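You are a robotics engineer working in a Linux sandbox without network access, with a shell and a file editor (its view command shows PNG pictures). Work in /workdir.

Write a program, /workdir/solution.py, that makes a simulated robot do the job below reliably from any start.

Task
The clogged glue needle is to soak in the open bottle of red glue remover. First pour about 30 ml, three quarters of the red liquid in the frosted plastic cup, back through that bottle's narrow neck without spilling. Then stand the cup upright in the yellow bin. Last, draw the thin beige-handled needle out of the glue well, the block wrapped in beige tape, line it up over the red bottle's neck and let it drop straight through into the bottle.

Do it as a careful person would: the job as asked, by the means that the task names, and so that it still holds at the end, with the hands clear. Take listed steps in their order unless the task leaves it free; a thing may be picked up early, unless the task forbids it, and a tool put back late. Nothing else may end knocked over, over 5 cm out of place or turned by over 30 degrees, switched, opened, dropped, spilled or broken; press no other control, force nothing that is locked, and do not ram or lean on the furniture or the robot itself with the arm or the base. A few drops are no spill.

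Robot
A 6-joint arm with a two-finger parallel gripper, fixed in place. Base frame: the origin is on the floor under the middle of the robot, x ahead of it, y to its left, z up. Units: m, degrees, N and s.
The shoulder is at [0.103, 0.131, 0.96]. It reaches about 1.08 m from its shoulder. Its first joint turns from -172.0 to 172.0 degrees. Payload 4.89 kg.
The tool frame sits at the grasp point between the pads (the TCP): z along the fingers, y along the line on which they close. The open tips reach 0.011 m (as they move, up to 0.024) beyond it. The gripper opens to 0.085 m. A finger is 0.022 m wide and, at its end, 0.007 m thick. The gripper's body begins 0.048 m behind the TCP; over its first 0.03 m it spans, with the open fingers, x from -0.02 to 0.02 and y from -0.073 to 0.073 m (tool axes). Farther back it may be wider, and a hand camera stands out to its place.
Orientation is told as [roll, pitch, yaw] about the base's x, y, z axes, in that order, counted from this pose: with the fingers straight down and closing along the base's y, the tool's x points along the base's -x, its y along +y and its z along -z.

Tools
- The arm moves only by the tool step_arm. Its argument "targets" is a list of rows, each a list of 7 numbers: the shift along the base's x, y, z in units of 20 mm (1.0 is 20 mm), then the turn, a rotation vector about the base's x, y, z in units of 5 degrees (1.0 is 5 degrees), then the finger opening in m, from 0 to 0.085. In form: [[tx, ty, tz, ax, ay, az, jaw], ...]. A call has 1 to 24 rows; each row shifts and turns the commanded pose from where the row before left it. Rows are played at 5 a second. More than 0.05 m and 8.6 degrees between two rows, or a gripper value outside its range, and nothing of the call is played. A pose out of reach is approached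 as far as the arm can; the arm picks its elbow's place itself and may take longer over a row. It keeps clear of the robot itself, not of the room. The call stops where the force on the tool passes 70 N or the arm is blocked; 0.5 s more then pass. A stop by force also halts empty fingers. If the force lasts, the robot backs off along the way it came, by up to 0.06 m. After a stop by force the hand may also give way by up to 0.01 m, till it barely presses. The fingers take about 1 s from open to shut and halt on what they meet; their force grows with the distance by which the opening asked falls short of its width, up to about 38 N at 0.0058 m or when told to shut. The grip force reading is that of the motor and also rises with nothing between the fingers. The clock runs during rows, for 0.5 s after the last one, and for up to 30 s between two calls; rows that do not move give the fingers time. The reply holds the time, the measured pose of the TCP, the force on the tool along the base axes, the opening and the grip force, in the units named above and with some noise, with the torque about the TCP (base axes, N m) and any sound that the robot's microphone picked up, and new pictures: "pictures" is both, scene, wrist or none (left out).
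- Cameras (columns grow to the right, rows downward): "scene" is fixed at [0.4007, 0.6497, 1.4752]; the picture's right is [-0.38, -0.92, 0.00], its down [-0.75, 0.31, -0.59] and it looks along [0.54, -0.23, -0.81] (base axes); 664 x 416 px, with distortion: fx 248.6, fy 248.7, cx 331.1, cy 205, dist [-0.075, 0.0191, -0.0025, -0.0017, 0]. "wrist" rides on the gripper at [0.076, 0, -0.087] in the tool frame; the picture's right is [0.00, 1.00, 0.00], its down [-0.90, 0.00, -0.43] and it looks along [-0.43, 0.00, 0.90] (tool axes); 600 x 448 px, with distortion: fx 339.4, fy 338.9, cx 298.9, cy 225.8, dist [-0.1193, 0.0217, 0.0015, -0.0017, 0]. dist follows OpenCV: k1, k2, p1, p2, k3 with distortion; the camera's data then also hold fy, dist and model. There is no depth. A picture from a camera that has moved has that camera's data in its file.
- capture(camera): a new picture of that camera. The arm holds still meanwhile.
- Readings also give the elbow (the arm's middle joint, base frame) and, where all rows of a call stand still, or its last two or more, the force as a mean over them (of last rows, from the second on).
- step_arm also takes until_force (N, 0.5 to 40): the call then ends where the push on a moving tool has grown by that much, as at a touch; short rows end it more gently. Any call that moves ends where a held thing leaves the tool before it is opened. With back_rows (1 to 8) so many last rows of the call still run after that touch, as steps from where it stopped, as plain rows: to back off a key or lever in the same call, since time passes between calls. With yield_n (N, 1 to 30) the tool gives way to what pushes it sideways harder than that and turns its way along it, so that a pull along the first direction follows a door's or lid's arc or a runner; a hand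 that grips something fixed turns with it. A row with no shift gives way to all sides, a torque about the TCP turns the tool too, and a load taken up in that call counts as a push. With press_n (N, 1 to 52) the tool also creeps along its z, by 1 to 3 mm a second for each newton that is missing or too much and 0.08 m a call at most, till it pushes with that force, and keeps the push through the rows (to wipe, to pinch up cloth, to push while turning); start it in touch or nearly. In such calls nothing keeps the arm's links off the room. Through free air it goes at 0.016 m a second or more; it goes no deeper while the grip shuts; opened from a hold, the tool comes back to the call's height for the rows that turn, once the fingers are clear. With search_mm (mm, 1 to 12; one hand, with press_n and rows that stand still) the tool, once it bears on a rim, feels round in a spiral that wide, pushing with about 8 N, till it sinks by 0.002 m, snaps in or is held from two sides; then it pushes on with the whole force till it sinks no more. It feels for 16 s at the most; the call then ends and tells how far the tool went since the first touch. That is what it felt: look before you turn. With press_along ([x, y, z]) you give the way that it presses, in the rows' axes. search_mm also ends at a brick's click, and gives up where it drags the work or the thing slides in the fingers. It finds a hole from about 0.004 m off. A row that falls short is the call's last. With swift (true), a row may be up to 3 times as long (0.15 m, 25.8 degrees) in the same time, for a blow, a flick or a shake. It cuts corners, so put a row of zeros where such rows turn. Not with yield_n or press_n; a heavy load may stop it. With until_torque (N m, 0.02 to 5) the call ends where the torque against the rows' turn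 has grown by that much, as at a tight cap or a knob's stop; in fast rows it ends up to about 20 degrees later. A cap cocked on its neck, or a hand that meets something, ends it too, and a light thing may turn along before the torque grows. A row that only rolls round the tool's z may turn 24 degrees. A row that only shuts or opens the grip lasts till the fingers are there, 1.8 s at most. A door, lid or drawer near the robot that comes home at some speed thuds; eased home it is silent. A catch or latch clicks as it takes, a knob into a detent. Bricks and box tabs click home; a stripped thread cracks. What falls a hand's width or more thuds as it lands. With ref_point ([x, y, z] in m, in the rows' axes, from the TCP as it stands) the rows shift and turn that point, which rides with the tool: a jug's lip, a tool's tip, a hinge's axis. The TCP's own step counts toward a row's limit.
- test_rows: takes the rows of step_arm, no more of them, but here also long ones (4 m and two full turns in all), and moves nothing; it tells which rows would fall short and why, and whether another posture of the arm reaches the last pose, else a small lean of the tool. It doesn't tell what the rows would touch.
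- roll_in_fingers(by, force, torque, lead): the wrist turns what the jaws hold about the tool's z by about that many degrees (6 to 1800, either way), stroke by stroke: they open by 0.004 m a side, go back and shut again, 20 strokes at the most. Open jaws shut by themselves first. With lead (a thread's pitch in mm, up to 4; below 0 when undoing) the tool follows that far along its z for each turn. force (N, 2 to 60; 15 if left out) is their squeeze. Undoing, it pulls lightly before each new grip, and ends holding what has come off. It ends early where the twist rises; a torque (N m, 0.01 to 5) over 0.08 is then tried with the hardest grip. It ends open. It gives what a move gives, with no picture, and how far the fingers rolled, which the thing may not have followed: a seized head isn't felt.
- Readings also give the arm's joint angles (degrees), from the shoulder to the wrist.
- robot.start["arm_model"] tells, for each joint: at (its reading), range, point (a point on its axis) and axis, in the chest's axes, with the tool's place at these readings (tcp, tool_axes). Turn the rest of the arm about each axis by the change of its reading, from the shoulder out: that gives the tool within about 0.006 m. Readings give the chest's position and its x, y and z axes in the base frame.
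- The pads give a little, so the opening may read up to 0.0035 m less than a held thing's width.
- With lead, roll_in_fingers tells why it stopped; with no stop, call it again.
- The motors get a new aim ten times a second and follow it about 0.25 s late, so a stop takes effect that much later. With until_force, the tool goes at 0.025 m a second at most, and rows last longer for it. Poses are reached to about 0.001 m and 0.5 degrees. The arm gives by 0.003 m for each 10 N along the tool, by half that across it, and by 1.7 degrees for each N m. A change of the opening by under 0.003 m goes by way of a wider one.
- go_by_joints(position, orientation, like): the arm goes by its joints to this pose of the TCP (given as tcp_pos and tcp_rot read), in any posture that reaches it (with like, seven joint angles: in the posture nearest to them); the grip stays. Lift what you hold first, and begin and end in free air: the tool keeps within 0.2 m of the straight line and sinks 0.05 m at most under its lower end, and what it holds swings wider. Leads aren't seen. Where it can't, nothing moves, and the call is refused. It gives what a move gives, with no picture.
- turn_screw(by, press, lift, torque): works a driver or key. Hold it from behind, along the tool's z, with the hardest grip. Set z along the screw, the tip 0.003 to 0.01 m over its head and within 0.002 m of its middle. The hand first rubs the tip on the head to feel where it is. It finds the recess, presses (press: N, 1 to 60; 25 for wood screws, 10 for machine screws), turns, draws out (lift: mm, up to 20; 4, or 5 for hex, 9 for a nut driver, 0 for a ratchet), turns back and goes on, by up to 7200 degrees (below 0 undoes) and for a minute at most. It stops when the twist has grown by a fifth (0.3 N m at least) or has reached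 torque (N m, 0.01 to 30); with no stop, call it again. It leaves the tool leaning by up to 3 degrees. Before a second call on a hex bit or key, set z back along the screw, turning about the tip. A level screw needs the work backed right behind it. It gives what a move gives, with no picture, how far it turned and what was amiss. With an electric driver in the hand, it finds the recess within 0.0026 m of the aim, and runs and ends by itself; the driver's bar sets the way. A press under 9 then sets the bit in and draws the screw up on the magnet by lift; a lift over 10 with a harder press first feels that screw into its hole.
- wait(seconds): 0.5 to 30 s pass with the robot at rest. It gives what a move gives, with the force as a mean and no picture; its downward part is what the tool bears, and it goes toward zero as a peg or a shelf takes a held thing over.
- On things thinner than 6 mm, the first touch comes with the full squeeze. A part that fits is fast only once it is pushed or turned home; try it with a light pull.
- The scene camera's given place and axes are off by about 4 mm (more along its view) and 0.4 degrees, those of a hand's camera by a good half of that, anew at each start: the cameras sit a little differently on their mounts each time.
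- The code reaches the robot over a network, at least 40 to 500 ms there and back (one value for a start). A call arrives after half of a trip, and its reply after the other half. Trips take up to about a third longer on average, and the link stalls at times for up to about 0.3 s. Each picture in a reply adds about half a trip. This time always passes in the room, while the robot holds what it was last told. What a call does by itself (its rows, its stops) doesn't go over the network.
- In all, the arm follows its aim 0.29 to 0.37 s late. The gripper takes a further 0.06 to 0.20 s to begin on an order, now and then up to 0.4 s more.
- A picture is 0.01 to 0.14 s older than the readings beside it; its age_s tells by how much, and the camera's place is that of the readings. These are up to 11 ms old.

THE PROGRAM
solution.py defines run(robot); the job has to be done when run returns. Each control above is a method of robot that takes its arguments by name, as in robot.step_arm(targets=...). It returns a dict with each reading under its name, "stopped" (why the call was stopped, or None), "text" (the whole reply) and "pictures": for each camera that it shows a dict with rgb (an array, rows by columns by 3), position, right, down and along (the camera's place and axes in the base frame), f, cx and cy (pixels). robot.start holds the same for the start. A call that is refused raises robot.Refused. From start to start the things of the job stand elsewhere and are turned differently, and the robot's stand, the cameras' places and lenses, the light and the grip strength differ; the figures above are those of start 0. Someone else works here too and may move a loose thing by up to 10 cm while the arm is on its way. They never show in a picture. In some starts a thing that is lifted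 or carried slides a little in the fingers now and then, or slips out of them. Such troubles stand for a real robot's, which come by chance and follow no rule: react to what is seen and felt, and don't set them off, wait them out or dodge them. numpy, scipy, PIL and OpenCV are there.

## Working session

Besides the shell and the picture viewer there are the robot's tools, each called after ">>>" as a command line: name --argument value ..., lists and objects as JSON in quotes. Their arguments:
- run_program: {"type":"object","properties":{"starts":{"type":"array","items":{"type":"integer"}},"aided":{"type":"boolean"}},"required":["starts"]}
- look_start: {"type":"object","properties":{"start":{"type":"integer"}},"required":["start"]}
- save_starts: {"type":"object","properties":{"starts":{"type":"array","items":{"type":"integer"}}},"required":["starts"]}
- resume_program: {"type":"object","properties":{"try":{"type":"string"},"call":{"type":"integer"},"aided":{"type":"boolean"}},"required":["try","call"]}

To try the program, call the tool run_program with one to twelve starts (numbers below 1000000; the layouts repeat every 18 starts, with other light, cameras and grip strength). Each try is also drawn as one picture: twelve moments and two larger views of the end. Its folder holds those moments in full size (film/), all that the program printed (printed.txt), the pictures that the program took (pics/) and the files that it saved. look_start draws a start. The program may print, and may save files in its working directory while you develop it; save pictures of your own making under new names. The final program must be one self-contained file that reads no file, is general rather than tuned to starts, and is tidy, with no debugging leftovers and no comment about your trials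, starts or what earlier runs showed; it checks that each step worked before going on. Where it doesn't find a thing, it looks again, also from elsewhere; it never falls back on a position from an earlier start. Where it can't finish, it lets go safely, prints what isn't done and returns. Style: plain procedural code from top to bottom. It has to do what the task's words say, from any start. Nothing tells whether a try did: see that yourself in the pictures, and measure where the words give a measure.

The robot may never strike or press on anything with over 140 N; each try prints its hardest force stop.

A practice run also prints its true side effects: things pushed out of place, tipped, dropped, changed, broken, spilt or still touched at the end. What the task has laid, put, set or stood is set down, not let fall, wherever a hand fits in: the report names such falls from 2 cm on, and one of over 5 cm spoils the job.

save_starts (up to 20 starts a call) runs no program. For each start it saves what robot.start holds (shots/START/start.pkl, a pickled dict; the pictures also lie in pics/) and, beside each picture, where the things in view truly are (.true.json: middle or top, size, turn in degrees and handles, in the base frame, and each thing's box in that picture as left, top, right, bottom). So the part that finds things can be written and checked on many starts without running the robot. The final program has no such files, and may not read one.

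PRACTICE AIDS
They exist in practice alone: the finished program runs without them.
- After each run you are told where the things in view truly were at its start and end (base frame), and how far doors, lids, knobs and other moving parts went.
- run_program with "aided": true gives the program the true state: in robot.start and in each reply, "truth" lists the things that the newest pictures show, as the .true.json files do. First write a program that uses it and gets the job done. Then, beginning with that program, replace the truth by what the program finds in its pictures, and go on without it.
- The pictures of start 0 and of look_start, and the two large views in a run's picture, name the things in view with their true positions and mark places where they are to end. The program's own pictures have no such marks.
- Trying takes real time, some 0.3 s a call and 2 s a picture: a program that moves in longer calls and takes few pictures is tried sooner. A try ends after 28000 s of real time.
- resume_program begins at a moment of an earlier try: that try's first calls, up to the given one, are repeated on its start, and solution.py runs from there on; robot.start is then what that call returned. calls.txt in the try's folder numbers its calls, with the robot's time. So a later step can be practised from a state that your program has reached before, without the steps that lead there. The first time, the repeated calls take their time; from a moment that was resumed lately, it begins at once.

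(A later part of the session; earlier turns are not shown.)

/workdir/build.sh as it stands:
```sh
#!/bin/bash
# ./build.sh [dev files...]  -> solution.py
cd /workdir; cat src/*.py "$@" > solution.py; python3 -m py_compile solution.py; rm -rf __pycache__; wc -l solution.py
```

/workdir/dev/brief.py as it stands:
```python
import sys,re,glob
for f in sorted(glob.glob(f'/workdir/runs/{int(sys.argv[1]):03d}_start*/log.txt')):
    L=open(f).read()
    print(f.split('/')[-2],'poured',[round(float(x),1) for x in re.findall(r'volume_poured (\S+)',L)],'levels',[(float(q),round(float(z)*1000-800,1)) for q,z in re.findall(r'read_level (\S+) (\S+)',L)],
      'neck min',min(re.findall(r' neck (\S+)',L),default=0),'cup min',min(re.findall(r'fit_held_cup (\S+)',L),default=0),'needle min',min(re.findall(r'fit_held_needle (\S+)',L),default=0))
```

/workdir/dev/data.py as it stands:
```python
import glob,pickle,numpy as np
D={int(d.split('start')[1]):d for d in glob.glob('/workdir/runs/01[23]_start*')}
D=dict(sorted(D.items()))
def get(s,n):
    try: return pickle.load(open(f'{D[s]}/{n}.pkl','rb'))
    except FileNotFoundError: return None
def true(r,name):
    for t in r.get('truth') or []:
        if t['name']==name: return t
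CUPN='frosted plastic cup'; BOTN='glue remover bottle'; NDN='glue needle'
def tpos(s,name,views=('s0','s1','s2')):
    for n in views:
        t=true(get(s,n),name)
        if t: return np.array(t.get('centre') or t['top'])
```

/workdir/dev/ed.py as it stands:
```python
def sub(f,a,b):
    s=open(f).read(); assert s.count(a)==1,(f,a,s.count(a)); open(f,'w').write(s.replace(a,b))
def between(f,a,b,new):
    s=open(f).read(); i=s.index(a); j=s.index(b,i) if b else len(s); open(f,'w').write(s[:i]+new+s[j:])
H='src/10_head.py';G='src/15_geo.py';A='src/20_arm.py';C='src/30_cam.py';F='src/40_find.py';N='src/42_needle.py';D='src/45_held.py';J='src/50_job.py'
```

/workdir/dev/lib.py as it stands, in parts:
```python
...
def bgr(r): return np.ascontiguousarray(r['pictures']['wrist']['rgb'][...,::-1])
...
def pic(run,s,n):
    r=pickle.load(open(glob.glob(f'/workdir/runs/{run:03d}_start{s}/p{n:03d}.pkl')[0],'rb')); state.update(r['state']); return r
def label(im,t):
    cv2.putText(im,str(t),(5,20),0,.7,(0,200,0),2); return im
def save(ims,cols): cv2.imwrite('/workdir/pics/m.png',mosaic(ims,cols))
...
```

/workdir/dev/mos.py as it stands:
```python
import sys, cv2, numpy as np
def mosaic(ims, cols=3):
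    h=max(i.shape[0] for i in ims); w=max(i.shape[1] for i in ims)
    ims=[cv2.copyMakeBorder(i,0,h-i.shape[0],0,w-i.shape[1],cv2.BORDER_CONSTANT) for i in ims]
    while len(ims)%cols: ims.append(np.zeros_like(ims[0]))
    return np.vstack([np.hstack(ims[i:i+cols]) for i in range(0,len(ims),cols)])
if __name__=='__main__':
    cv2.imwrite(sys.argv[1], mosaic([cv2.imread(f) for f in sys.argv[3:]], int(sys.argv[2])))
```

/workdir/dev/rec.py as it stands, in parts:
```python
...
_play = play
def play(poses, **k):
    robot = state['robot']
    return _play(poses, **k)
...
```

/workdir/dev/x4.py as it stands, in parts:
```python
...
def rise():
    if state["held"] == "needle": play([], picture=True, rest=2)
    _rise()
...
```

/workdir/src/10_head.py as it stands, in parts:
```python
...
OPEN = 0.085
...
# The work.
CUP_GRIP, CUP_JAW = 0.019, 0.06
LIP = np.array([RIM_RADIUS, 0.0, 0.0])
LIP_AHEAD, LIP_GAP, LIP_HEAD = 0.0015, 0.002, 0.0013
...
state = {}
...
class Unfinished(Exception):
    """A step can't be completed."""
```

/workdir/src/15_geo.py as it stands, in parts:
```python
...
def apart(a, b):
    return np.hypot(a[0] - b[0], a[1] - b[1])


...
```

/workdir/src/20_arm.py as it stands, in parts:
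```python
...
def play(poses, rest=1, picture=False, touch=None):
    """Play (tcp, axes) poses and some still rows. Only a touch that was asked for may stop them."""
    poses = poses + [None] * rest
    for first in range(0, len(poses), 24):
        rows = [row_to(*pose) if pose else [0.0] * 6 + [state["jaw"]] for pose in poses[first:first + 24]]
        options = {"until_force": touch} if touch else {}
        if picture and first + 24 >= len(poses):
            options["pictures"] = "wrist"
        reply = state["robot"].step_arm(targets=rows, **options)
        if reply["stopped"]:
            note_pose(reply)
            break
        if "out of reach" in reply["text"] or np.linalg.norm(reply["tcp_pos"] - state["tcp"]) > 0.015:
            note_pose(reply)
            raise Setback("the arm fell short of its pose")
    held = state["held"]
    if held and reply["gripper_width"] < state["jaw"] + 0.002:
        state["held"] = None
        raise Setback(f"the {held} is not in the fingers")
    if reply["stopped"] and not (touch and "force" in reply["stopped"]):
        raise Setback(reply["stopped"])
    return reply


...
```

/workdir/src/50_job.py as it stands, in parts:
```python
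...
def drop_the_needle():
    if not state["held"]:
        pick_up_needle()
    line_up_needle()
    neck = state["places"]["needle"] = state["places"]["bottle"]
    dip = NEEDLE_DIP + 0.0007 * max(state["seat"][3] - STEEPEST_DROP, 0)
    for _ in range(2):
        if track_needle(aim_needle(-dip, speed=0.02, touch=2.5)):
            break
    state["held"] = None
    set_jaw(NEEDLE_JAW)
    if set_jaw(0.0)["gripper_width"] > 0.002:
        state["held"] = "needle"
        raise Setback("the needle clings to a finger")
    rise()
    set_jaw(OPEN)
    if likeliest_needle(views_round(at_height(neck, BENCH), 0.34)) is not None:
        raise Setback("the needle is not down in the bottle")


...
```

```bash
cd /workdir && grep -l crack runs/*/log.txt; cat > dev/t_grip.py <<'E'
import glob,pickle,sys,numpy as np
for d in sorted(glob.glob('/workdir/runs/0[12]*_start*')):
    if int(d.split('/')[-1][:3])<int(sys.argv[1]): continue
    out=[]
    for f in sorted(glob.glob(d+'/p*.pkl')):
        r=pickle.load(open(f,'rb'))
        st=r.get('state',{})
        if st.get('held')=='cup': out.append((r['gripper_width'],r['gripper_force'],st['jaw'],st['seat'][2],st['seat'][3]))
    if out:
        o=np.array(out); print(d.split('/')[-1], 'jaw',o[0,2],'w',o[0,0],o[1:2,0],o[-1,0],'F',o[0,1],o[1:2,1],o[-1,1],'z',(o[[1,len(o)//2,-1],3]*1000).round(1) if len(o)>2 else '', 'p',o[[1,len(o)//2,-1],4].round(1) if len(o)>2 else '')
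E
python3 dev/t_grip.py 10
```

```text
runs/025_start2/log.txt
014_start0 jaw 0.06 w 0.0667 [0.0662] 0.0653 F 28.2 [22.6] 20.2 z [-14.9 -20.  -25.9] p [68.9 70.3 69.2]
014_start17 jaw 0.06 w 0.0683 [0.0683] 0.0683 F 24.8 [24.9] 25.0 z [-15.9 -15.9 -16.5] p [69.7 69.3 69.5]
014_start5 jaw 0.06 w 0.068 [0.0671] 0.0665 F 28.4 [30.] 27.9 z [-15.6 -15.6 -15.8] p [69.3 69.9 69.9]
015_start1 jaw 0.06 w 0.0651 [0.0651] 0.0651 F 24.4 [24.1] 24.1 z [-13.9 -14.2 -14.6] p [68.5 69.1 68.8]
015_start17 jaw 0.06 w 0.0682 [0.0682] 0.0682 F 25.5 [24.9] 25.0 z [-15.8 -16.2 -16.6] p [69.5 70.  70. ]
015_start9 jaw 0.06 w 0.0682 [0.068] 0.068 F 25.6 [23.] 22.7 z [-16.1 -25.6 -25.1] p [69.1 74.7 72.3]
016_start17 jaw 0.06 w 0.0683 [0.0683] 0.0683 F 24.8 [25.5] 24.6 z [-15.6 -16.  -15.7] p [69.7 70.5 69.9]
016_start2 jaw 0.06 w 0.0668 [0.0668] 0.0658 F 22.1 [21.7] 21.1 z [-14.9 -15.8 -22. ] p [68.7 70.7 75.2]
016_start3 jaw 0.06 w 0.0687 [0.0687] 0.0687 F 24.7 [24.5] 24.1 z [-17.1 -16.7 -16.7] p [69.7 70.9 71.2]
016_start4 jaw 0.06 w 0.0701 [0.0701] 0.0701 F 18.8 [18.8] 18.5 z [-17.  -16.7 -16.1] p [69.7 71.1 70.2]
016_start5 jaw 0.06 w 0.0682 [0.0682] 0.066 F 28.2 [28.1] 19.3 z [-15.7 -16.9 -22.1] p [69.1 72.3 74.1]
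016_start9 jaw 0.06 w 0.0682 [0.0682] 0.0682 F 25.6 [25.9] 25.4 z [-17.2 -16.9 -17.7] p [69.6 70.6 72.3]
018_start0 jaw 0.06 w 0.0659 [0.0659] 0.0659 F 22.7 [22.3] 22.9 z [-14.7 -14.6 -14.7] p [68.7 68.7 68.7]
018_start1 jaw 0.06 w 0.0654 [0.0654] 0.0654 F 24.5 [24.4] 24.2 z [-13.8 -14.1 -14.4] p [68.6 68.5 68.5]
018_start13 jaw 0.06 w 0.0659 [0.0659] 0.0659 F 22.5 [22.4] 22.8 z [-14.8 -15.  -15.3] p [68.9 68.9 68.8]
018_start14 jaw 0.06 w 0.0682 [0.0682] 0.0682 F 24.4 [24.5] 24.8 z [-17.1 -17.  -16.9] p [69.8 69.5 69.4]
018_start15 jaw 0.06 w 0.0674 [0.0674] 0.0674 F 21.9 [22.2] 21.8 z [-15.6 -15.2 -14.8] p [68.7 68.6 68.6]
018_start2 jaw 0.06 w 0.0667 [0.0661] 0.0661 F 22.9 [23.7] 23.9 z [-14.8 -15.1 -15.3] p [68.9 68.8 68.7]
018_start4 jaw 0.06 w 0.0702 [0.0702] 0.0702 F 18.9 [18.5] 18.7 z [-15.4 -15.6 -16. ] p [69.9 69.8 69.7]
018_start6 jaw 0.06 w 0.0684 [0.0684] 0.0684 F 20.9 [21.6] 21.7 z [-15.8 -16.  -16.2] p [69.3 69.3 69.2]
018_start8 jaw 0.06 w 0.07 [0.0697] 0.0697 F 20.9 [19.6] 19.7 z [-15.7 -17.5 -17.2] p [69.3 72.3 70.1]
018_start9 jaw 0.06 w 0.0687 [0.0678] 0.0678 F 25.3 [20.3] 20.0 z [-15.7 -26.7 -26.7] p [69.2 69.9 69.9]
020_start13 jaw 0.06 w 0.0663 [0.0663] 0.0663 F 22.5 [22.8] 22.5 z [-14.5 -14.5 -14.4] p [68.7 68.9 68.9]
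020_start14 jaw 0.06 w 0.068 [0.068] 0.068 F 24.7 [24.3] 24.5 z [-17.3 -17.3 -17.3] p [69.7 69.4 69.3]
020_start2 jaw 0.06 w 0.0665 [0.0665] 0.0665 F 22.1 [22.2] 21.7 z [-15.  -15.1 -15.3] p [68.9 68.9 68.9]
020_start6 jaw 0.06 w 0.0683 [0.0683] 0.0683 F 21.4 [21.3] 21.0 z [-17.1 -16.8 -16.7] p [69.6 69.4 69.3]
020_start8 jaw 0.06 w 0.07 [0.0699] 0.0699 F 21.2 [20.1] 20.5 z [-15.7 -16.  -16.2] p [69.3 69.5 69.5]
021_start18 jaw 0.06 w 0.0695 [0.068] 0.0676 F 23.3 [25.4] 23.3 z [-17.4 -18.  -23.3] p [69.7 71.6 70.9]
021_start19 jaw 0.06 w 0.0685 [0.0685] 0.0682 F 24.1 [24.4] 25.2 z [-15.3 -16.3 -16.2] p [69.5 70.1 69.8]
021_start20 jaw 0.06 w 0.0701 [0.0684] 0.0682 F 18.7 [19.3] 18.0 z [-17.3 -23.7 -27.2] p [69.6 73.  74.2]
021_start21 jaw 0.06 w 0.0681 [0.0674] 0.0668 F 22.1 [21.1] 18.8 z [-15.8 -20.3 -25.4] p [69.3 76.6 76.4]
021_start22 jaw 0.06 w 0.0696 [0.0696] 0.0696 F 20.5 [21.3] 20.8 z [-15.2 -16.6 -15.9] p [69.7 70.9 70.2]
021_start23 jaw 0.06 w 0.0697 [0.0697] 0.0697 F 21.0 [20.8] 21.3 z [-17.1 -16.6 -16.4] p [69.9 71.  70.5]
022_start0 jaw 0.06 w 0.0659 [0.0654] 0.0644 F 22.7 [20.3] 17.7 z [-14.6 -15.1 -25.9] p [68.8 70.4 69.5]
022_start1 jaw 0.06 w 0.0652 [0.0652] 0.0652 F 24.2 [23.7] 24.0 z [-14.1 -15.4 -15.2] p [68.6 69.4 68.9]
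022_start10 jaw 0.06 w 0.0675 [0.0675] 0.0668 F 23.7 [24.5] 21.8 z [-14.9 -17.6 -16.7] p [69.3 74.1 72.9]
022_start11 jaw 0.06 w 0.0678 [0.0672] 0.0665 F 26.9 [26.2] 23.1 z [-15.3 -17.1 -19.1] p [69.1 70.9 70.6]
022_start2 jaw 0.06 w 0.0668 [0.0668] 0.0656 F 22.8 [22.5] 20.8 z [-14.8 -15.8 -20.8] p [68.9 71.3 70.8]
022_start3 jaw 0.06 w 0.0687 [0.0687] 0.0687 F 24.7 [24.5] 24.4 z [-17.1 -16.9 -16.5] p [69.8 70.8 70.2]
022_start4 jaw 0.06 w 0.0698 [0.0698] 0.0698 F 18.9 [18.5] 18.5 z [-15.4 -16.4 -16. ] p [69.9 71.1 70.5]
022_start5 jaw 0.06 w 0.068 [0.0676] 0.0676 F 28.3 [27.4] 27.6 z [-15.6 -16.8 -16.8] p [69.3 70.7 70.1]
022_start6 jaw 0.06 w 0.0684 [0.0684] 0.0684 F 20.8 [20.9] 22.0 z [-15.3 -16.7 -16. ] p [69.3 70.7 69.7]
022_start7 jaw 0.06 w 0.0701 [0.0701] 0.0699 F 17.3 [17.4] 15.7 z [-17.2 -16.9 -16.7] p [69.8 71.1 70.1]
022_start8 jaw 0.06 w 0.0703 [0.0703] 0.0681 F 21.2 [20.6] 20.3 z [-15.7 -20.2 -28.4] p [69.3 76.1 77. ]
022_start9 jaw 0.06 w 0.0687 [0.0687] 0.0679 F 25.2 [25.4] 19.7 z [-17.3 -23.3 -27.3] p [69.6 78.6 80.1]
023_start12 jaw 0.06 w 0.068 [0.068] 0.068 F 29.0 [28.4] 28.2 z [-15.8 -16.1 -15.7] p [69.1 71.  70.1]
023_start13 jaw 0.06 w 0.0659 [0.0659] 0.0659 F 22.5 [22.5] 21.4 z [-14.8 -15.4 -15. ] p [68.9 70.9 69.7]
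023_start14 jaw 0.06 w 0.0681 [0.0681] 0.0681 F 25.0 [25.2] 24.6 z [-17.1 -17.2 -17. ] p [69.7 71.  69.9]
023_start15 jaw 0.06 w 0.0672 [0.0672] 0.0672 F 22.1 [22.4] 21.9 z [-15.7 -15.8 -15.6] p [68.8 70.6 69.8]
023_start16 jaw 0.06 w 0.0663 [0.0663] 0.0663 F 22.7 [22.] 22.4 z [-14.6 -15.9 -15.1] p [69.2 72.8 71.1]
023_start17 jaw 0.06 w 0.0685 [0.0685] 0.0685 F 25.0 [25.5] 24.9 z [-15.5 -16.3 -16.2] p [69.5 70.7 70.1]
023_start18 jaw 0.06 w 0.0696 [0.0696] 0.068 F 23.3 [22.9] 25.0 z [-17.4 -17.2 -18.3] p [69.7 70.6 70.1]
023_start19 jaw 0.06 w 0.0681 [0.0681] 0.0681 F 24.1 [25.] 24.7 z [-15.8 -16.9 -16.5] p [69.2 69.8 69.4]
023_start20 jaw 0.06 w 0.0701 [0.068] 0.068 F 18.7 [18.3] 18.3 z [-17.2 -28.4 -27.5] p [69.6 77.7 77.5]
023_start21 jaw 0.06 w 0.0678 [0.0678] 0.0666 F 22.5 [22.5] 20.2 z [-15.6 -16.6 -26.1] p [69.1 70.7 70.7]
023_start22 jaw 0.06 w 0.0696 [0.0696] 0.0696 F 20.5 [21.6] 20.8 z [-15.5 -16.7 -16. ] p [69.8 70.9 70.3]
023_start23 jaw 0.06 w 0.0697 [0.0697] 0.0697 F 20.6 [21.] 20.8 z [-15.5 -16.  -16. ] p [69.4 70.8 70.3]
025_start0 jaw 0.06 w 0.0659 [0.0659] 0.0653 F 23.5 [22.8] 20.3 z [-15.5 -15.4 -19.1] p [68.7 70.2 69.7]
025_start1 jaw 0.06 w 0.0653 [0.0653] 0.0653 F 25.4 [25.5] 24.5 z [-13.7 -14.7 -14.7] p [68.5 69.2 69. ]
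025_start2 jaw 0.06 w 0.0668 [0.0654] 0.064 F 22.4 [21.] 15.1 z [-14.5 -15.2 -24.9] p [68.7 70.8 70. ]
025_start20 jaw 0.06 w 0.0701 [0.0701] 0.0685 F 18.3 [18.5] 18.8 z [-17.1 -17.  -22.8] p [69.6 71.4 69.7]
025_start3 jaw 0.06 w 0.0689 [0.0689] 0.0689 F 25.1 [24.7] 23.8 z [-17.2 -16.6 -16.2] p [69.9 71.6 70.7]
025_start4 jaw 0.06 w 0.0698 [0.0698] 0.0698 F 18.9 [19.1] 18.6 z [-15.6 -16.6 -16. ] p [69.9 71.  70.3]
025_start5 jaw 0.06 w 0.068 [0.0664] 0.0661 F 28.9 [29.1] 19.9 z [-17.2 -19.9 -26.4] p [69.6 74.8 74.3]
025_start7 jaw 0.06 w 0.0704 [0.0698] 0.0687 F 17.2 [16.6] 18.2 z [-15.4 -16.2 -21.2] p [69.4 70.7 72.2]
```

```bash
cd /workdir && python3 - <<'E'
import pickle
for n in (6,7):
    r=pickle.load(open(f'runs/025_start2/p{n:03d}.pkl','rb')); print(r['text']); print()
E
python3 - <<'E'
exec(open('/workdir/dev/lib.py').read())
save([label(bgr(pic(25,2,n)),n) for n in (5,6,7,27)],2)
E
```

```text
clock: 56.5
tcp_pos: [0.4209, 0.7598, 0.8302]
tcp_rot: [0.0, 20.0, 4.9]
force: [0.2, 0.0, -0.5]
mean force: [-0.13, -0.05, -0.24]
wrist_torque: [-0.01, 0.02, -0.03]
gripper_width: 0.0668
gripper_force: 22.4
joint angles: [51.2, 66.4, 0.0, 30.7, 83.0, 75.6, 44.6]
elbow: [0.297, 0.3121, 1.1318]
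joints allow a turn about the tool's z of: [130.0, -220.0]
chest position: [-0.0, -0.0001, 0.9601]
chest axes: [[1.0, 0.0, 0.0], [0.0, 1.0, 0.0], [0.0, 0.0, 1.0]]

clock: 65.7
tcp_pos: [0.3256, 0.5776, 1.0131]
tcp_rot: [0.0, -13.5, 60.0]
force: [-1.0, 0.6, -1.2]
mean force: [-0.08, 0.03, -0.52]
wrist_torque: [-0.03, -0.02, 0.0]
gripper_width: 0.0654
gripper_force: 21.0
joint angles: [52.5, 14.0, 0.0, 98.0, 125.4, 88.2, -7.3]
elbow: [0.1193, 0.0854, 1.3712]
joints allow a turn about the tool's z of: [180.0, -160.0]
chest position: [-0.0, -0.0001, 0.9601]
chest axes: [[1.0, 0.0, 0.0], [0.0, 1.0, 0.0], [0.0, 0.0, 1.0]]
```

View /workdir/pics/m.png

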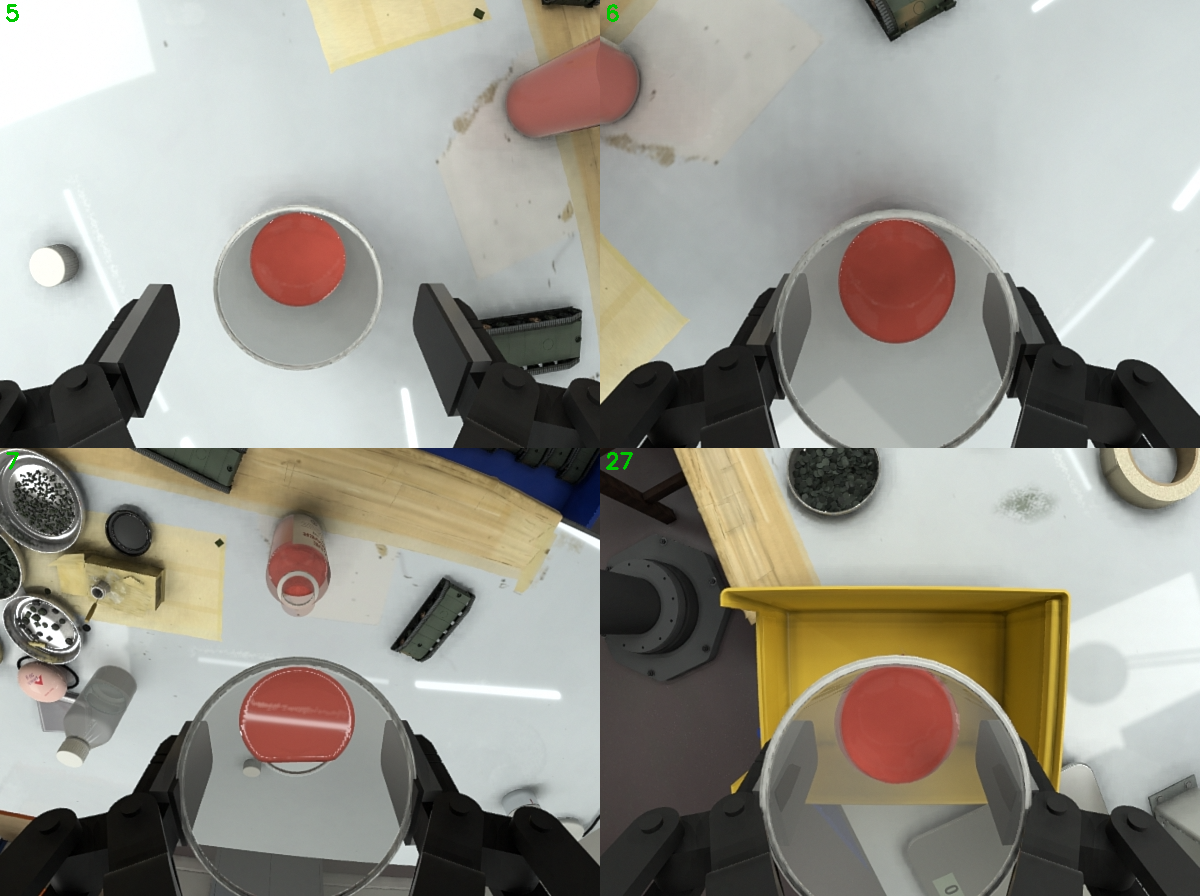

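```bash
cd /workdir && python3 dev/brief.py 25; cat > dev/x6.py <<'E'
_sj = set_jaw
def set_jaw(opening, **k):
    if opening == CUP_JAW:
        state["held"] = None
        for seq in ((0.0755, 0.0725, 0.0695, 0.0665, 0.0635), (0.080, 0.074, 0.071, 0.068, 0.065, 0.062), (0.085, 0.067), (0.085, 0.069)):
            print([(o, r["gripper_width"], r["gripper_force"], r.get("heard")) for o in seq for r in [_sj(o)]])
        _sj(OPEN); rise()
        raise Unfinished("x")
    return _sj(opening, **k)
E
./build.sh dev/x6.py
```

```text
025_start0 poured [0.0, 27.4] levels [(0.9, 30.0), (0.9, 29.8), (0.6, 46.6), (0.62, 46.8)] neck min 0.47 cup min 0.38 needle min 0.56
025_start1 poured [0.0, 22.9, 27.2] levels [(0.83, 28.3), (0.85, 28.4), (0.59, 42.2), (0.58, 42.5), (0.63, 45.0), (0.63, 45.0)] neck min 0.47 cup min 0.32 needle min 0.60
025_start2 poured [0.0, 27.8] levels [(0.92, 29.8), (0.93, 29.7), (0.63, 46.7), (0.65, 46.8)] neck min 0.45 cup min 0.39 needle min 0.86
025_start20 poured [0.0, 29.6] levels [(0.91, 29.2), (0.92, 28.9), (0.63, 47.1), (0.64, 47.2)] neck min 0.48 cup min 0.43 needle min 0.57
025_start3 poured [0.0, 23.0, 27.3] levels [(0.82, 29.4), (0.8, 29.1), (0.69, 43.3), (0.65, 43.5), (0.72, 46.0), (0.69, 46.1)] neck min 0.49 cup min 0.37 needle min 0.76
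025_start4 poured [0.0, 29.5] levels [(0.75, 29.2), (0.78, 29.1), (0.67, 47.3), (0.67, 47.2)] neck min 0.49 cup min 0.35 needle min 0.65
025_start5 poured [0.0, 23.8, 28.3] levels [(0.74, 29.1), (0.72, 28.9), (0.65, 43.6), (0.61, 43.8), (0.69, 46.2), (0.69, 46.6)] neck min 0.48 cup min 0.44 needle min 0.86
025_start7 poured [0.0, 25.5, 29.6] levels [(0.86, 29.3), (0.85, 29.0), (0.64, 44.6), (0.62, 45.0), (0.66, 47.4), (0.62, 47.3)] neck min 0.44 cup min 0.28 needle min 0.45
1200 solution.py
```

>>> run_program --starts '[1,2,5,7]'

```text
start 1: the program ran to its end; ended at 106 s after 45 calls; force stops 0; side effects: rinse cup was dropped, not set down; picture: runs/026_start1/film.png
truly, at the start (base frame, m): frosted plastic cup middle [0.543, 0.652, 0.793], turned 138.0 degrees; glue remover bottle middle [0.742, 0.697, 0.816], turned -67.0 degrees; glue needle middle [0.583, 0.52, 0.788], turned -44.0 degrees
truly, at the end (base frame, m): frosted plastic cup middle [0.533, 0.639, 0.793], turned 135.0 degrees; glue remover bottle middle [0.742, 0.697, 0.816], turned -67.0 degrees; glue needle middle [0.583, 0.52, 0.788], turned -44.0 degrees; lid middle [0.69, 0.617, 0.868], turned 115.0 degrees; glue bottle middle [0.69, 0.617, 0.811], turned 115.0 degrees; taped glue well middle [0.585, 0.514, 0.769], turned -45.0 degrees; armour plate middle [0.465, 0.547, 0.751], turned 5.0 degrees; black dipping cap middle [0.531, 0.493, 0.754], turned -45.0 degrees; spare wheel middle [0.658, 0.542, 0.751], turned -45.0 degrees; tank hull middle [0.437, 0.462, 0.762], turned -58.0 degrees; hatch cover middle [0.675, 0.52, 0.752], turned -5.0 degrees; spare wheel middle [0.692, 0.543, 0.753], turned -45.0 degrees; hatch cover middle [0.671, 0.507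, 0.752], turned -45.0 degrees; hatch cover middle [0.688, 0.52, 0.755], turned 25.0 degrees; hatch cover middle [0.659, 0.486, 0.751], turned 15.0 degrees; spare wheel middle [0.689, 0.52, 0.753], turned -45.0 degrees
[(0.0755, 0.0766, 0.1, None), (0.0725, 0.0733, 0.0, None), (0.0695, 0.0708, 6.4, None), (0.0665, 0.0696, 14.2, None), (0.0635, 0.0683, 21.9, None)]
Trying again: stopped in row 5: the held thing left the tool; the commanded pose is now the measured one.
[(0.0755, 0.0754, 0.0, None), (0.0725, 0.0726, 0.1, None), (0.0695, 0.0712, 4.2, None), (0.0665, 0.0695, 11.2, None), (0.0635, 0.0684, 22.9, None)]
[(0.08, 0.0798, 0.1, None), (0.074, 0.0739, 0.0, None), (0.071, 0.0718, 1.7, None), (0.068, 0.0704, 6.5, None), (0.065, 0.0689, 17.1, None), (0.062, 0.067, 21.0, None)]
[(0.085, 0.0851, 0.1, None), (0.067, 0.0689, 6.9, None)]
[(0.085, 0.0851, 0.2, None), (0.069, 0.0694, 2.2, None)]
Stopped: x. Not done: pour the remover into its bottle; stand the cup in the bin; drop the needle into the bottle.

start 2: the program ran to its end; ended at 91 s after 32 calls; force stops 0; side effects: none; picture: runs/026_start2/film.png
truly, at the start (base frame, m): frosted plastic cup middle [0.42, 0.758, 0.793], turned -1.0 degrees; glue remover bottle middle [0.327, 0.582, 0.816], turned -80.0 degrees; reject bin top [0.775, 0.16, 0.754], turned -68.0 degrees; glue needle middle [0.512, 0.52, 0.788], turned -44.0 degrees
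truly, at the end (base frame, m): frosted plastic cup middle [0.419, 0.759, 0.793], turned -1.0 degrees; glue remover bottle middle [0.327, 0.582, 0.816], turned -80.0 degrees; glue needle middle [0.512, 0.52, 0.788], turned -44.0 degrees; lid middle [0.619, 0.617, 0.868], turned 115.0 degrees; tank hull middle [0.244, 0.734, 0.759], turned 35.0 degrees; lid middle [0.566, 0.849, 0.758], turned -45.0 degrees; glue bottle middle [0.619, 0.617, 0.811], turned 115.0 degrees; armour plate middle [0.394, 0.547, 0.751], turned 5.0 degrees; taped glue well middle [0.514, 0.514, 0.769], turned -45.0 degrees; black dipping cap middle [0.46, 0.493, 0.754], turned -45.0 degrees; tank hull middle [0.366, 0.462, 0.762], turned -58.0 degrees; wheel dish middle [0.627, 0.515, 0.757], turned -45.0 degrees; hatch cover middle [0.588, 0.486, 0.751], turned 15.0 degrees; domed cream lid middle [0.689, 0.56, 0.779], turned -45.0 degrees; hook dish middle [0.512, 0.424, 0.757], turned -45.0 degrees; bag of spare wheels middle [0.735, 0.619, 0.754]
truly, parts that move: tweezer arm turns from 0 (shut) to 6 (open) degrees: -0 at the start, -0 to -0 on the way, -0 at the end
[(0.0755, 0.0751, 0.1, None), (0.0725, 0.0735, 1.3, None), (0.0695, 0.0715, 7.9, None), (0.0665, 0.0709, 14.8, None), (0.0635, 0.0697, 21.8, None)]
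[(0.08, 0.0799, 0.0, None), (0.074, 0.074, 0.0, None), (0.071, 0.0724, 3.0, None), (0.068, 0.071, 9.2, None), (0.065, 0.0695, 18.2, None), (0.062, 0.068, 22.8, None)]
[(0.085, 0.0851, 0.1, None), (0.067, 0.0699, 7.8, None)]
[(0.085, 0.0849, 0.1, None), (0.069, 0.0704, 4.1, None)]
Stopped: x. Not done: pour the remover into its bottle; stand the cup in the bin; drop the needle into the bottle.

start 5: the program ran to its end; ended at 68 s after 27 calls; force stops 0; side effects: none; picture: runs/026_start5/film.png
truly, at the start (base frame, m): frosted plastic cup middle [0.293, 0.813, 0.793], turned 26.0 degrees; glue remover bottle middle [0.25, 0.602, 0.816], turned 139.0 degrees; glue needle middle [0.441, 0.52, 0.788], turned -44.0 degrees
truly, at the end (base frame, m): frosted plastic cup middle [0.293, 0.813, 0.793], turned 27.0 degrees; glue remover bottle middle [0.25, 0.602, 0.816], turned 139.0 degrees; tank hull middle [0.173, 0.734, 0.759], turned 35.0 degrees; lid middle [0.495, 0.849, 0.758], turned -45.0 degrees; lid middle [0.548, 0.617, 0.868], turned 115.0 degrees; armour plate middle [0.324, 0.547, 0.751], turned 5.0 degrees; glue bottle middle [0.548, 0.617, 0.811], turned 115.0 degrees; taped glue well middle [0.443, 0.514, 0.769], turned -45.0 degrees; black dipping cap middle [0.389, 0.493, 0.754], turned -45.0 degrees; tank hull middle [0.296, 0.462, 0.762], turned -58.0 degrees
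truly, parts that move: dial turns from 0 (shut) to 355 (open) degrees: 0 at the start, 0 to 0 on the way, 0 at the end
[(0.0755, 0.0763, 0.1, None), (0.0725, 0.0736, 0.7, None), (0.0695, 0.0716, 8.1, None), (0.0665, 0.0706, 15.4, None), (0.0635, 0.0696, 21.1, None)]
[(0.08, 0.0804, 0.0, None), (0.074, 0.0748, 0.1, None), (0.071, 0.0721, 5.3, None), (0.068, 0.0707, 12.3, None), (0.065, 0.0702, 18.4, None), (0.062, 0.0688, 29.0, None)]
[(0.085, 0.0847, 0.1, None), (0.067, 0.0704, 11.2, None)]
[(0.085, 0.085, 0.1, None), (0.069, 0.0715, 6.9, None)]
Stopped: x. Not done: pour the remover into its bottle; stand the cup in the bin; drop the needle into the bottle.

start 7: the program ran to its end; ended at 68 s after 27 calls; force stops 0; side effects: none; picture: runs/026_start7/film.png
truly, at the start (base frame, m): frosted plastic cup middle [0.387, 0.627, 0.793], turned 104.0 degrees; glue remover bottle middle [0.538, 0.86, 0.816], turned 27.0 degrees
truly, at the end (base frame, m): frosted plastic cup middle [0.387, 0.626, 0.793], turned 105.0 degrees; glue remover bottle middle [0.538, 0.86, 0.816], turned 27.0 degrees; glue needle middle [0.582, 0.521, 0.788], turned -44.0 degrees; armour plate middle [0.465, 0.547, 0.751], turned 5.0 degrees; tank hull middle [0.314, 0.734, 0.759], turned 35.0 degrees; tank hull middle [0.437, 0.463, 0.762], turned -58.0 degrees; black dipping cap middle [0.531, 0.493, 0.754], turned -45.0 degrees; taped glue well middle [0.585, 0.514, 0.769], turned -45.0 degrees; lid middle [0.689, 0.617, 0.868], turned 115.0 degrees; glue bottle middle [0.689, 0.617, 0.811], turned 115.0 degrees; hook dish middle [0.582, 0.424, 0.757], turned -45.0 degrees; spare wheel middle [0.658, 0.542, 0.751], turned -45.0 degrees; tweezer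 arm middle [0.516, 0.364, 0.757], turned to -0.0 degrees (shut 0.0, open 6.0); steel tweezers middle [0.523, 0.368, 0.757], turned 123.0 degrees; hatch cover middle [0.659, 0.487, 0.751], turned 15.0 degrees; hatch cover middle [0.675, 0.52, 0.752], turned -5.0 degrees
truly, parts that move: tweezer arm turns from 0 (shut) to 6 (open) degrees: -0 at the start, -0 to -0 on the way, -0 at the end
[(0.0755, 0.0763, 0.0, None), (0.0725, 0.0738, 0.6, None), (0.0695, 0.0723, 6.1, None), (0.0665, 0.0718, 10.2, None), (0.0635, 0.0709, 12.2, None)]
[(0.08, 0.08, 0.1, None), (0.074, 0.0747, 0.0, None), (0.071, 0.0727, 2.5, None), (0.068, 0.0723, 6.9, None), (0.065, 0.0712, 10.9, None), (0.062, 0.0703, 17.6, None)]
[(0.085, 0.0853, 0.0, None), (0.067, 0.0715, 7.8, None)]
[(0.085, 0.0846, 0.1, None), (0.069, 0.0727, 5.8, None)]
Stopped: x. Not done: pour the remover into its bottle; stand the cup in the bin; drop the needle into the bottle.
```

```bash
cd /workdir; cat runs/026_start1/calls.txt | head -50; ls runs/026_start1 runs/026_start1/film runs/026_start1/pics; cat runs/026_start1/printed.txt
```

```text
1 5.5 s step_arm
2 7.9 s step_arm
3 12.7 s step_arm
4 16.9 s step_arm
5 21.4 s step_arm
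6 25.0 s step_arm
7 26.5 s step_arm
8 29.0 s step_arm
9 30.3 s step_arm
10 33.3 s step_arm
11 35.2 s step_arm
12 37.0 s step_arm
13 38.7 s step_arm
14 40.7 s step_arm
15 42.6 s step_arm
16 44.7 s step_arm
17 46.7 s step_arm
18 48.4 s step_arm
19 50.4 s step_arm
20 54.0 s step_arm
21 56.1 s step_arm
22 57.7 s step_arm
23 59.3 s step_arm
24 61.5 s step_arm
25 63.0 s step_arm
26 65.2 s step_arm
27 66.6 s step_arm
28 69.6 s step_arm
29 71.5 s step_arm
30 73.3 s step_arm
31 75.0 s step_arm
32 76.9 s step_arm
33 79.1 s step_arm
34 81.6 s step_arm
35 83.6 s step_arm
36 85.3 s step_arm
37 87.9 s step_arm
38 89.8 s step_arm
39 91.8 s step_arm
40 93.9 s step_arm
41 96.0 s step_arm
42 98.2 s step_arm
43 100.3 s step_arm
44 102.2 s step_arm
45 105.8 s step_arm
runs/026_start1:
calls.txt
film
film.png
pics
printed.txt
solution.py

runs/026_start1/film:
00_0s.png
01_13s.png
02_21s.png
03_33s.png
04_45s.png
05_50s.png
06_61s.png
07_67s.png
08_79s.png
09_92s.png
10_98s.png
11_106s.png

runs/026_start1/pics:
000_scene.json
000_scene.png
000_wrist.json
000_wrist.png
003_wrist.json
003_wrist.png
004_wrist.json
004_wrist.png
006_wrist.json
006_wrist.png
010_wrist.json
010_wrist.png
012_wrist.json
012_wrist.png
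031_wrist.json
031_wrist.png
035_wrist.json
035_wrist.png
036_wrist.json
036_wrist.png
[(0.0755, 0.0766, 0.1, None), (0.0725, 0.0733, 0.0, None), (0.0695, 0.0708, 6.4, None), (0.0665, 0.0696, 14.2, None), (0.0635, 0.0683, 21.9, None)]
Trying again: stopped in row 5: the held thing left the tool; the commanded pose is now the measured one.
[(0.0755, 0.0754, 0.0, None), (0.0725, 0.0726, 0.1, None), (0.0695, 0.0712, 4.2, None), (0.0665, 0.0695, 11.2, None), (0.0635, 0.0684, 22.9, None)]
[(0.08, 0.0798, 0.1, None), (0.074, 0.0739, 0.0, None), (0.071, 0.0718, 1.7, None), (0.068, 0.0704, 6.5, None), (0.065, 0.0689, 17.1, None), (0.062, 0.067, 21.0, None)]
[(0.085, 0.0851, 0.1, None), (0.067, 0.0689, 6.9, None)]
[(0.085, 0.0851, 0.2, None), (0.069, 0.0694, 2.2, None)]
Stopped: x. Not done: pour the remover into its bottle; stand the cup in the bin; drop the needle into the bottle.
```

View /workdir/runs/026_start1/film.png

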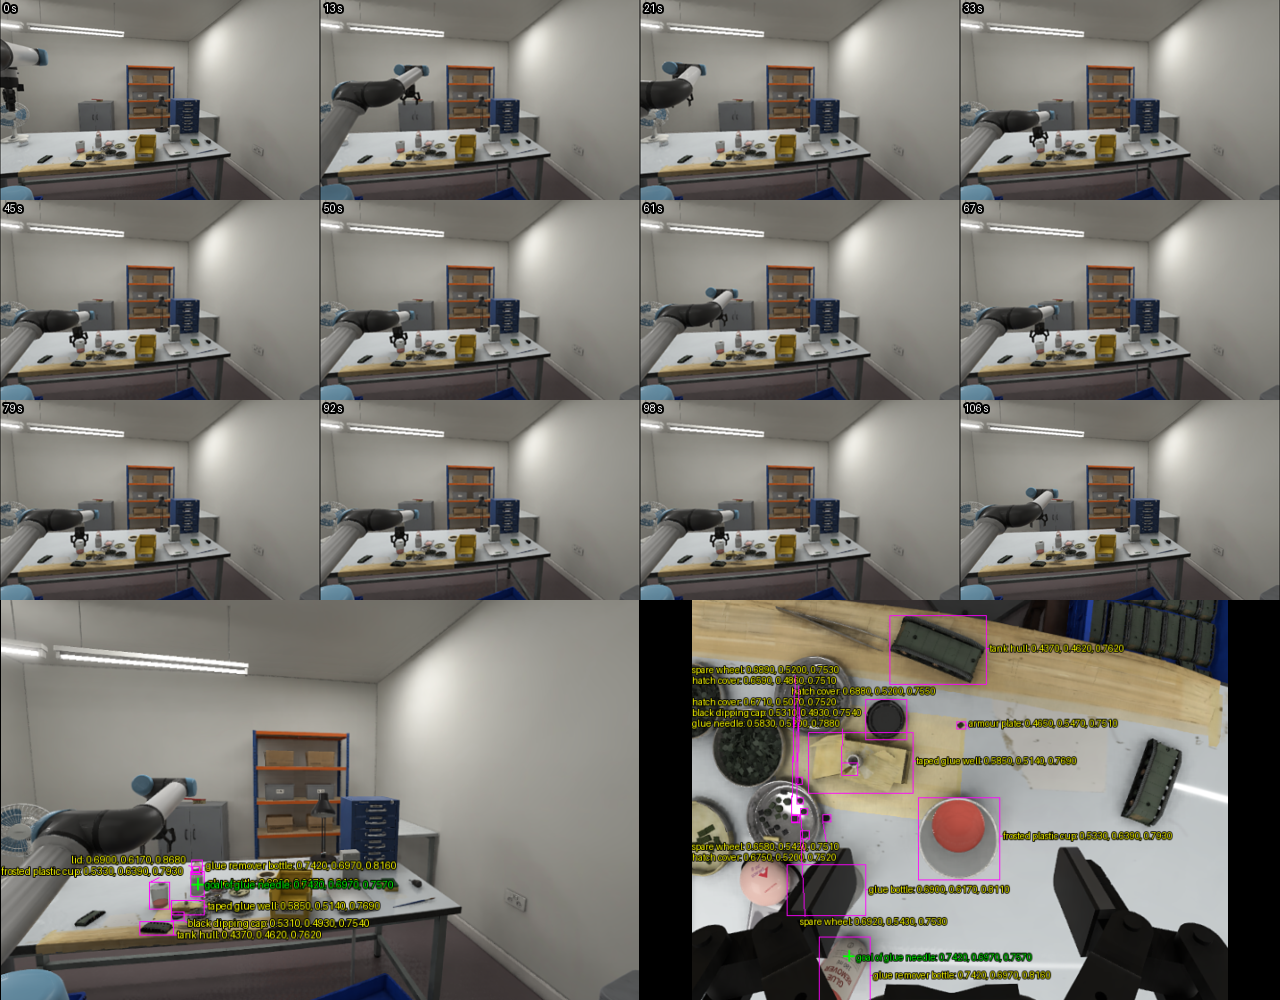

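```bash
cd /workdir && python3 - <<'E'
exec(open('dev/ed.py').read())
sub(H,'CUP_GRIP, CUP_JAW = 0.019, 0.06\n','CUP_GRIP, CUP_JAW = 0.019, 0.066\n')
sub(A,'''def play(poses,''','''def gripping(reply):
    """Open fingers bear on something, or shut ones are kept apart."""
    return reply["gripper_force"] > 0.7 if state["jaw"] else reply["gripper_width"] > 0.002


def play(poses,''')
sub(A,'''if held and reply["gripper_width"] < state["jaw"] + 0.002:''','''if held and not gripping(reply):''')
sub(J,'''if set_jaw(0.0)["gripper_width"] > 0.002:''','''if gripping(set_jaw(0.0)):''')
E
./build.sh dev/rec.py
```

```text
1241 solution.py
```

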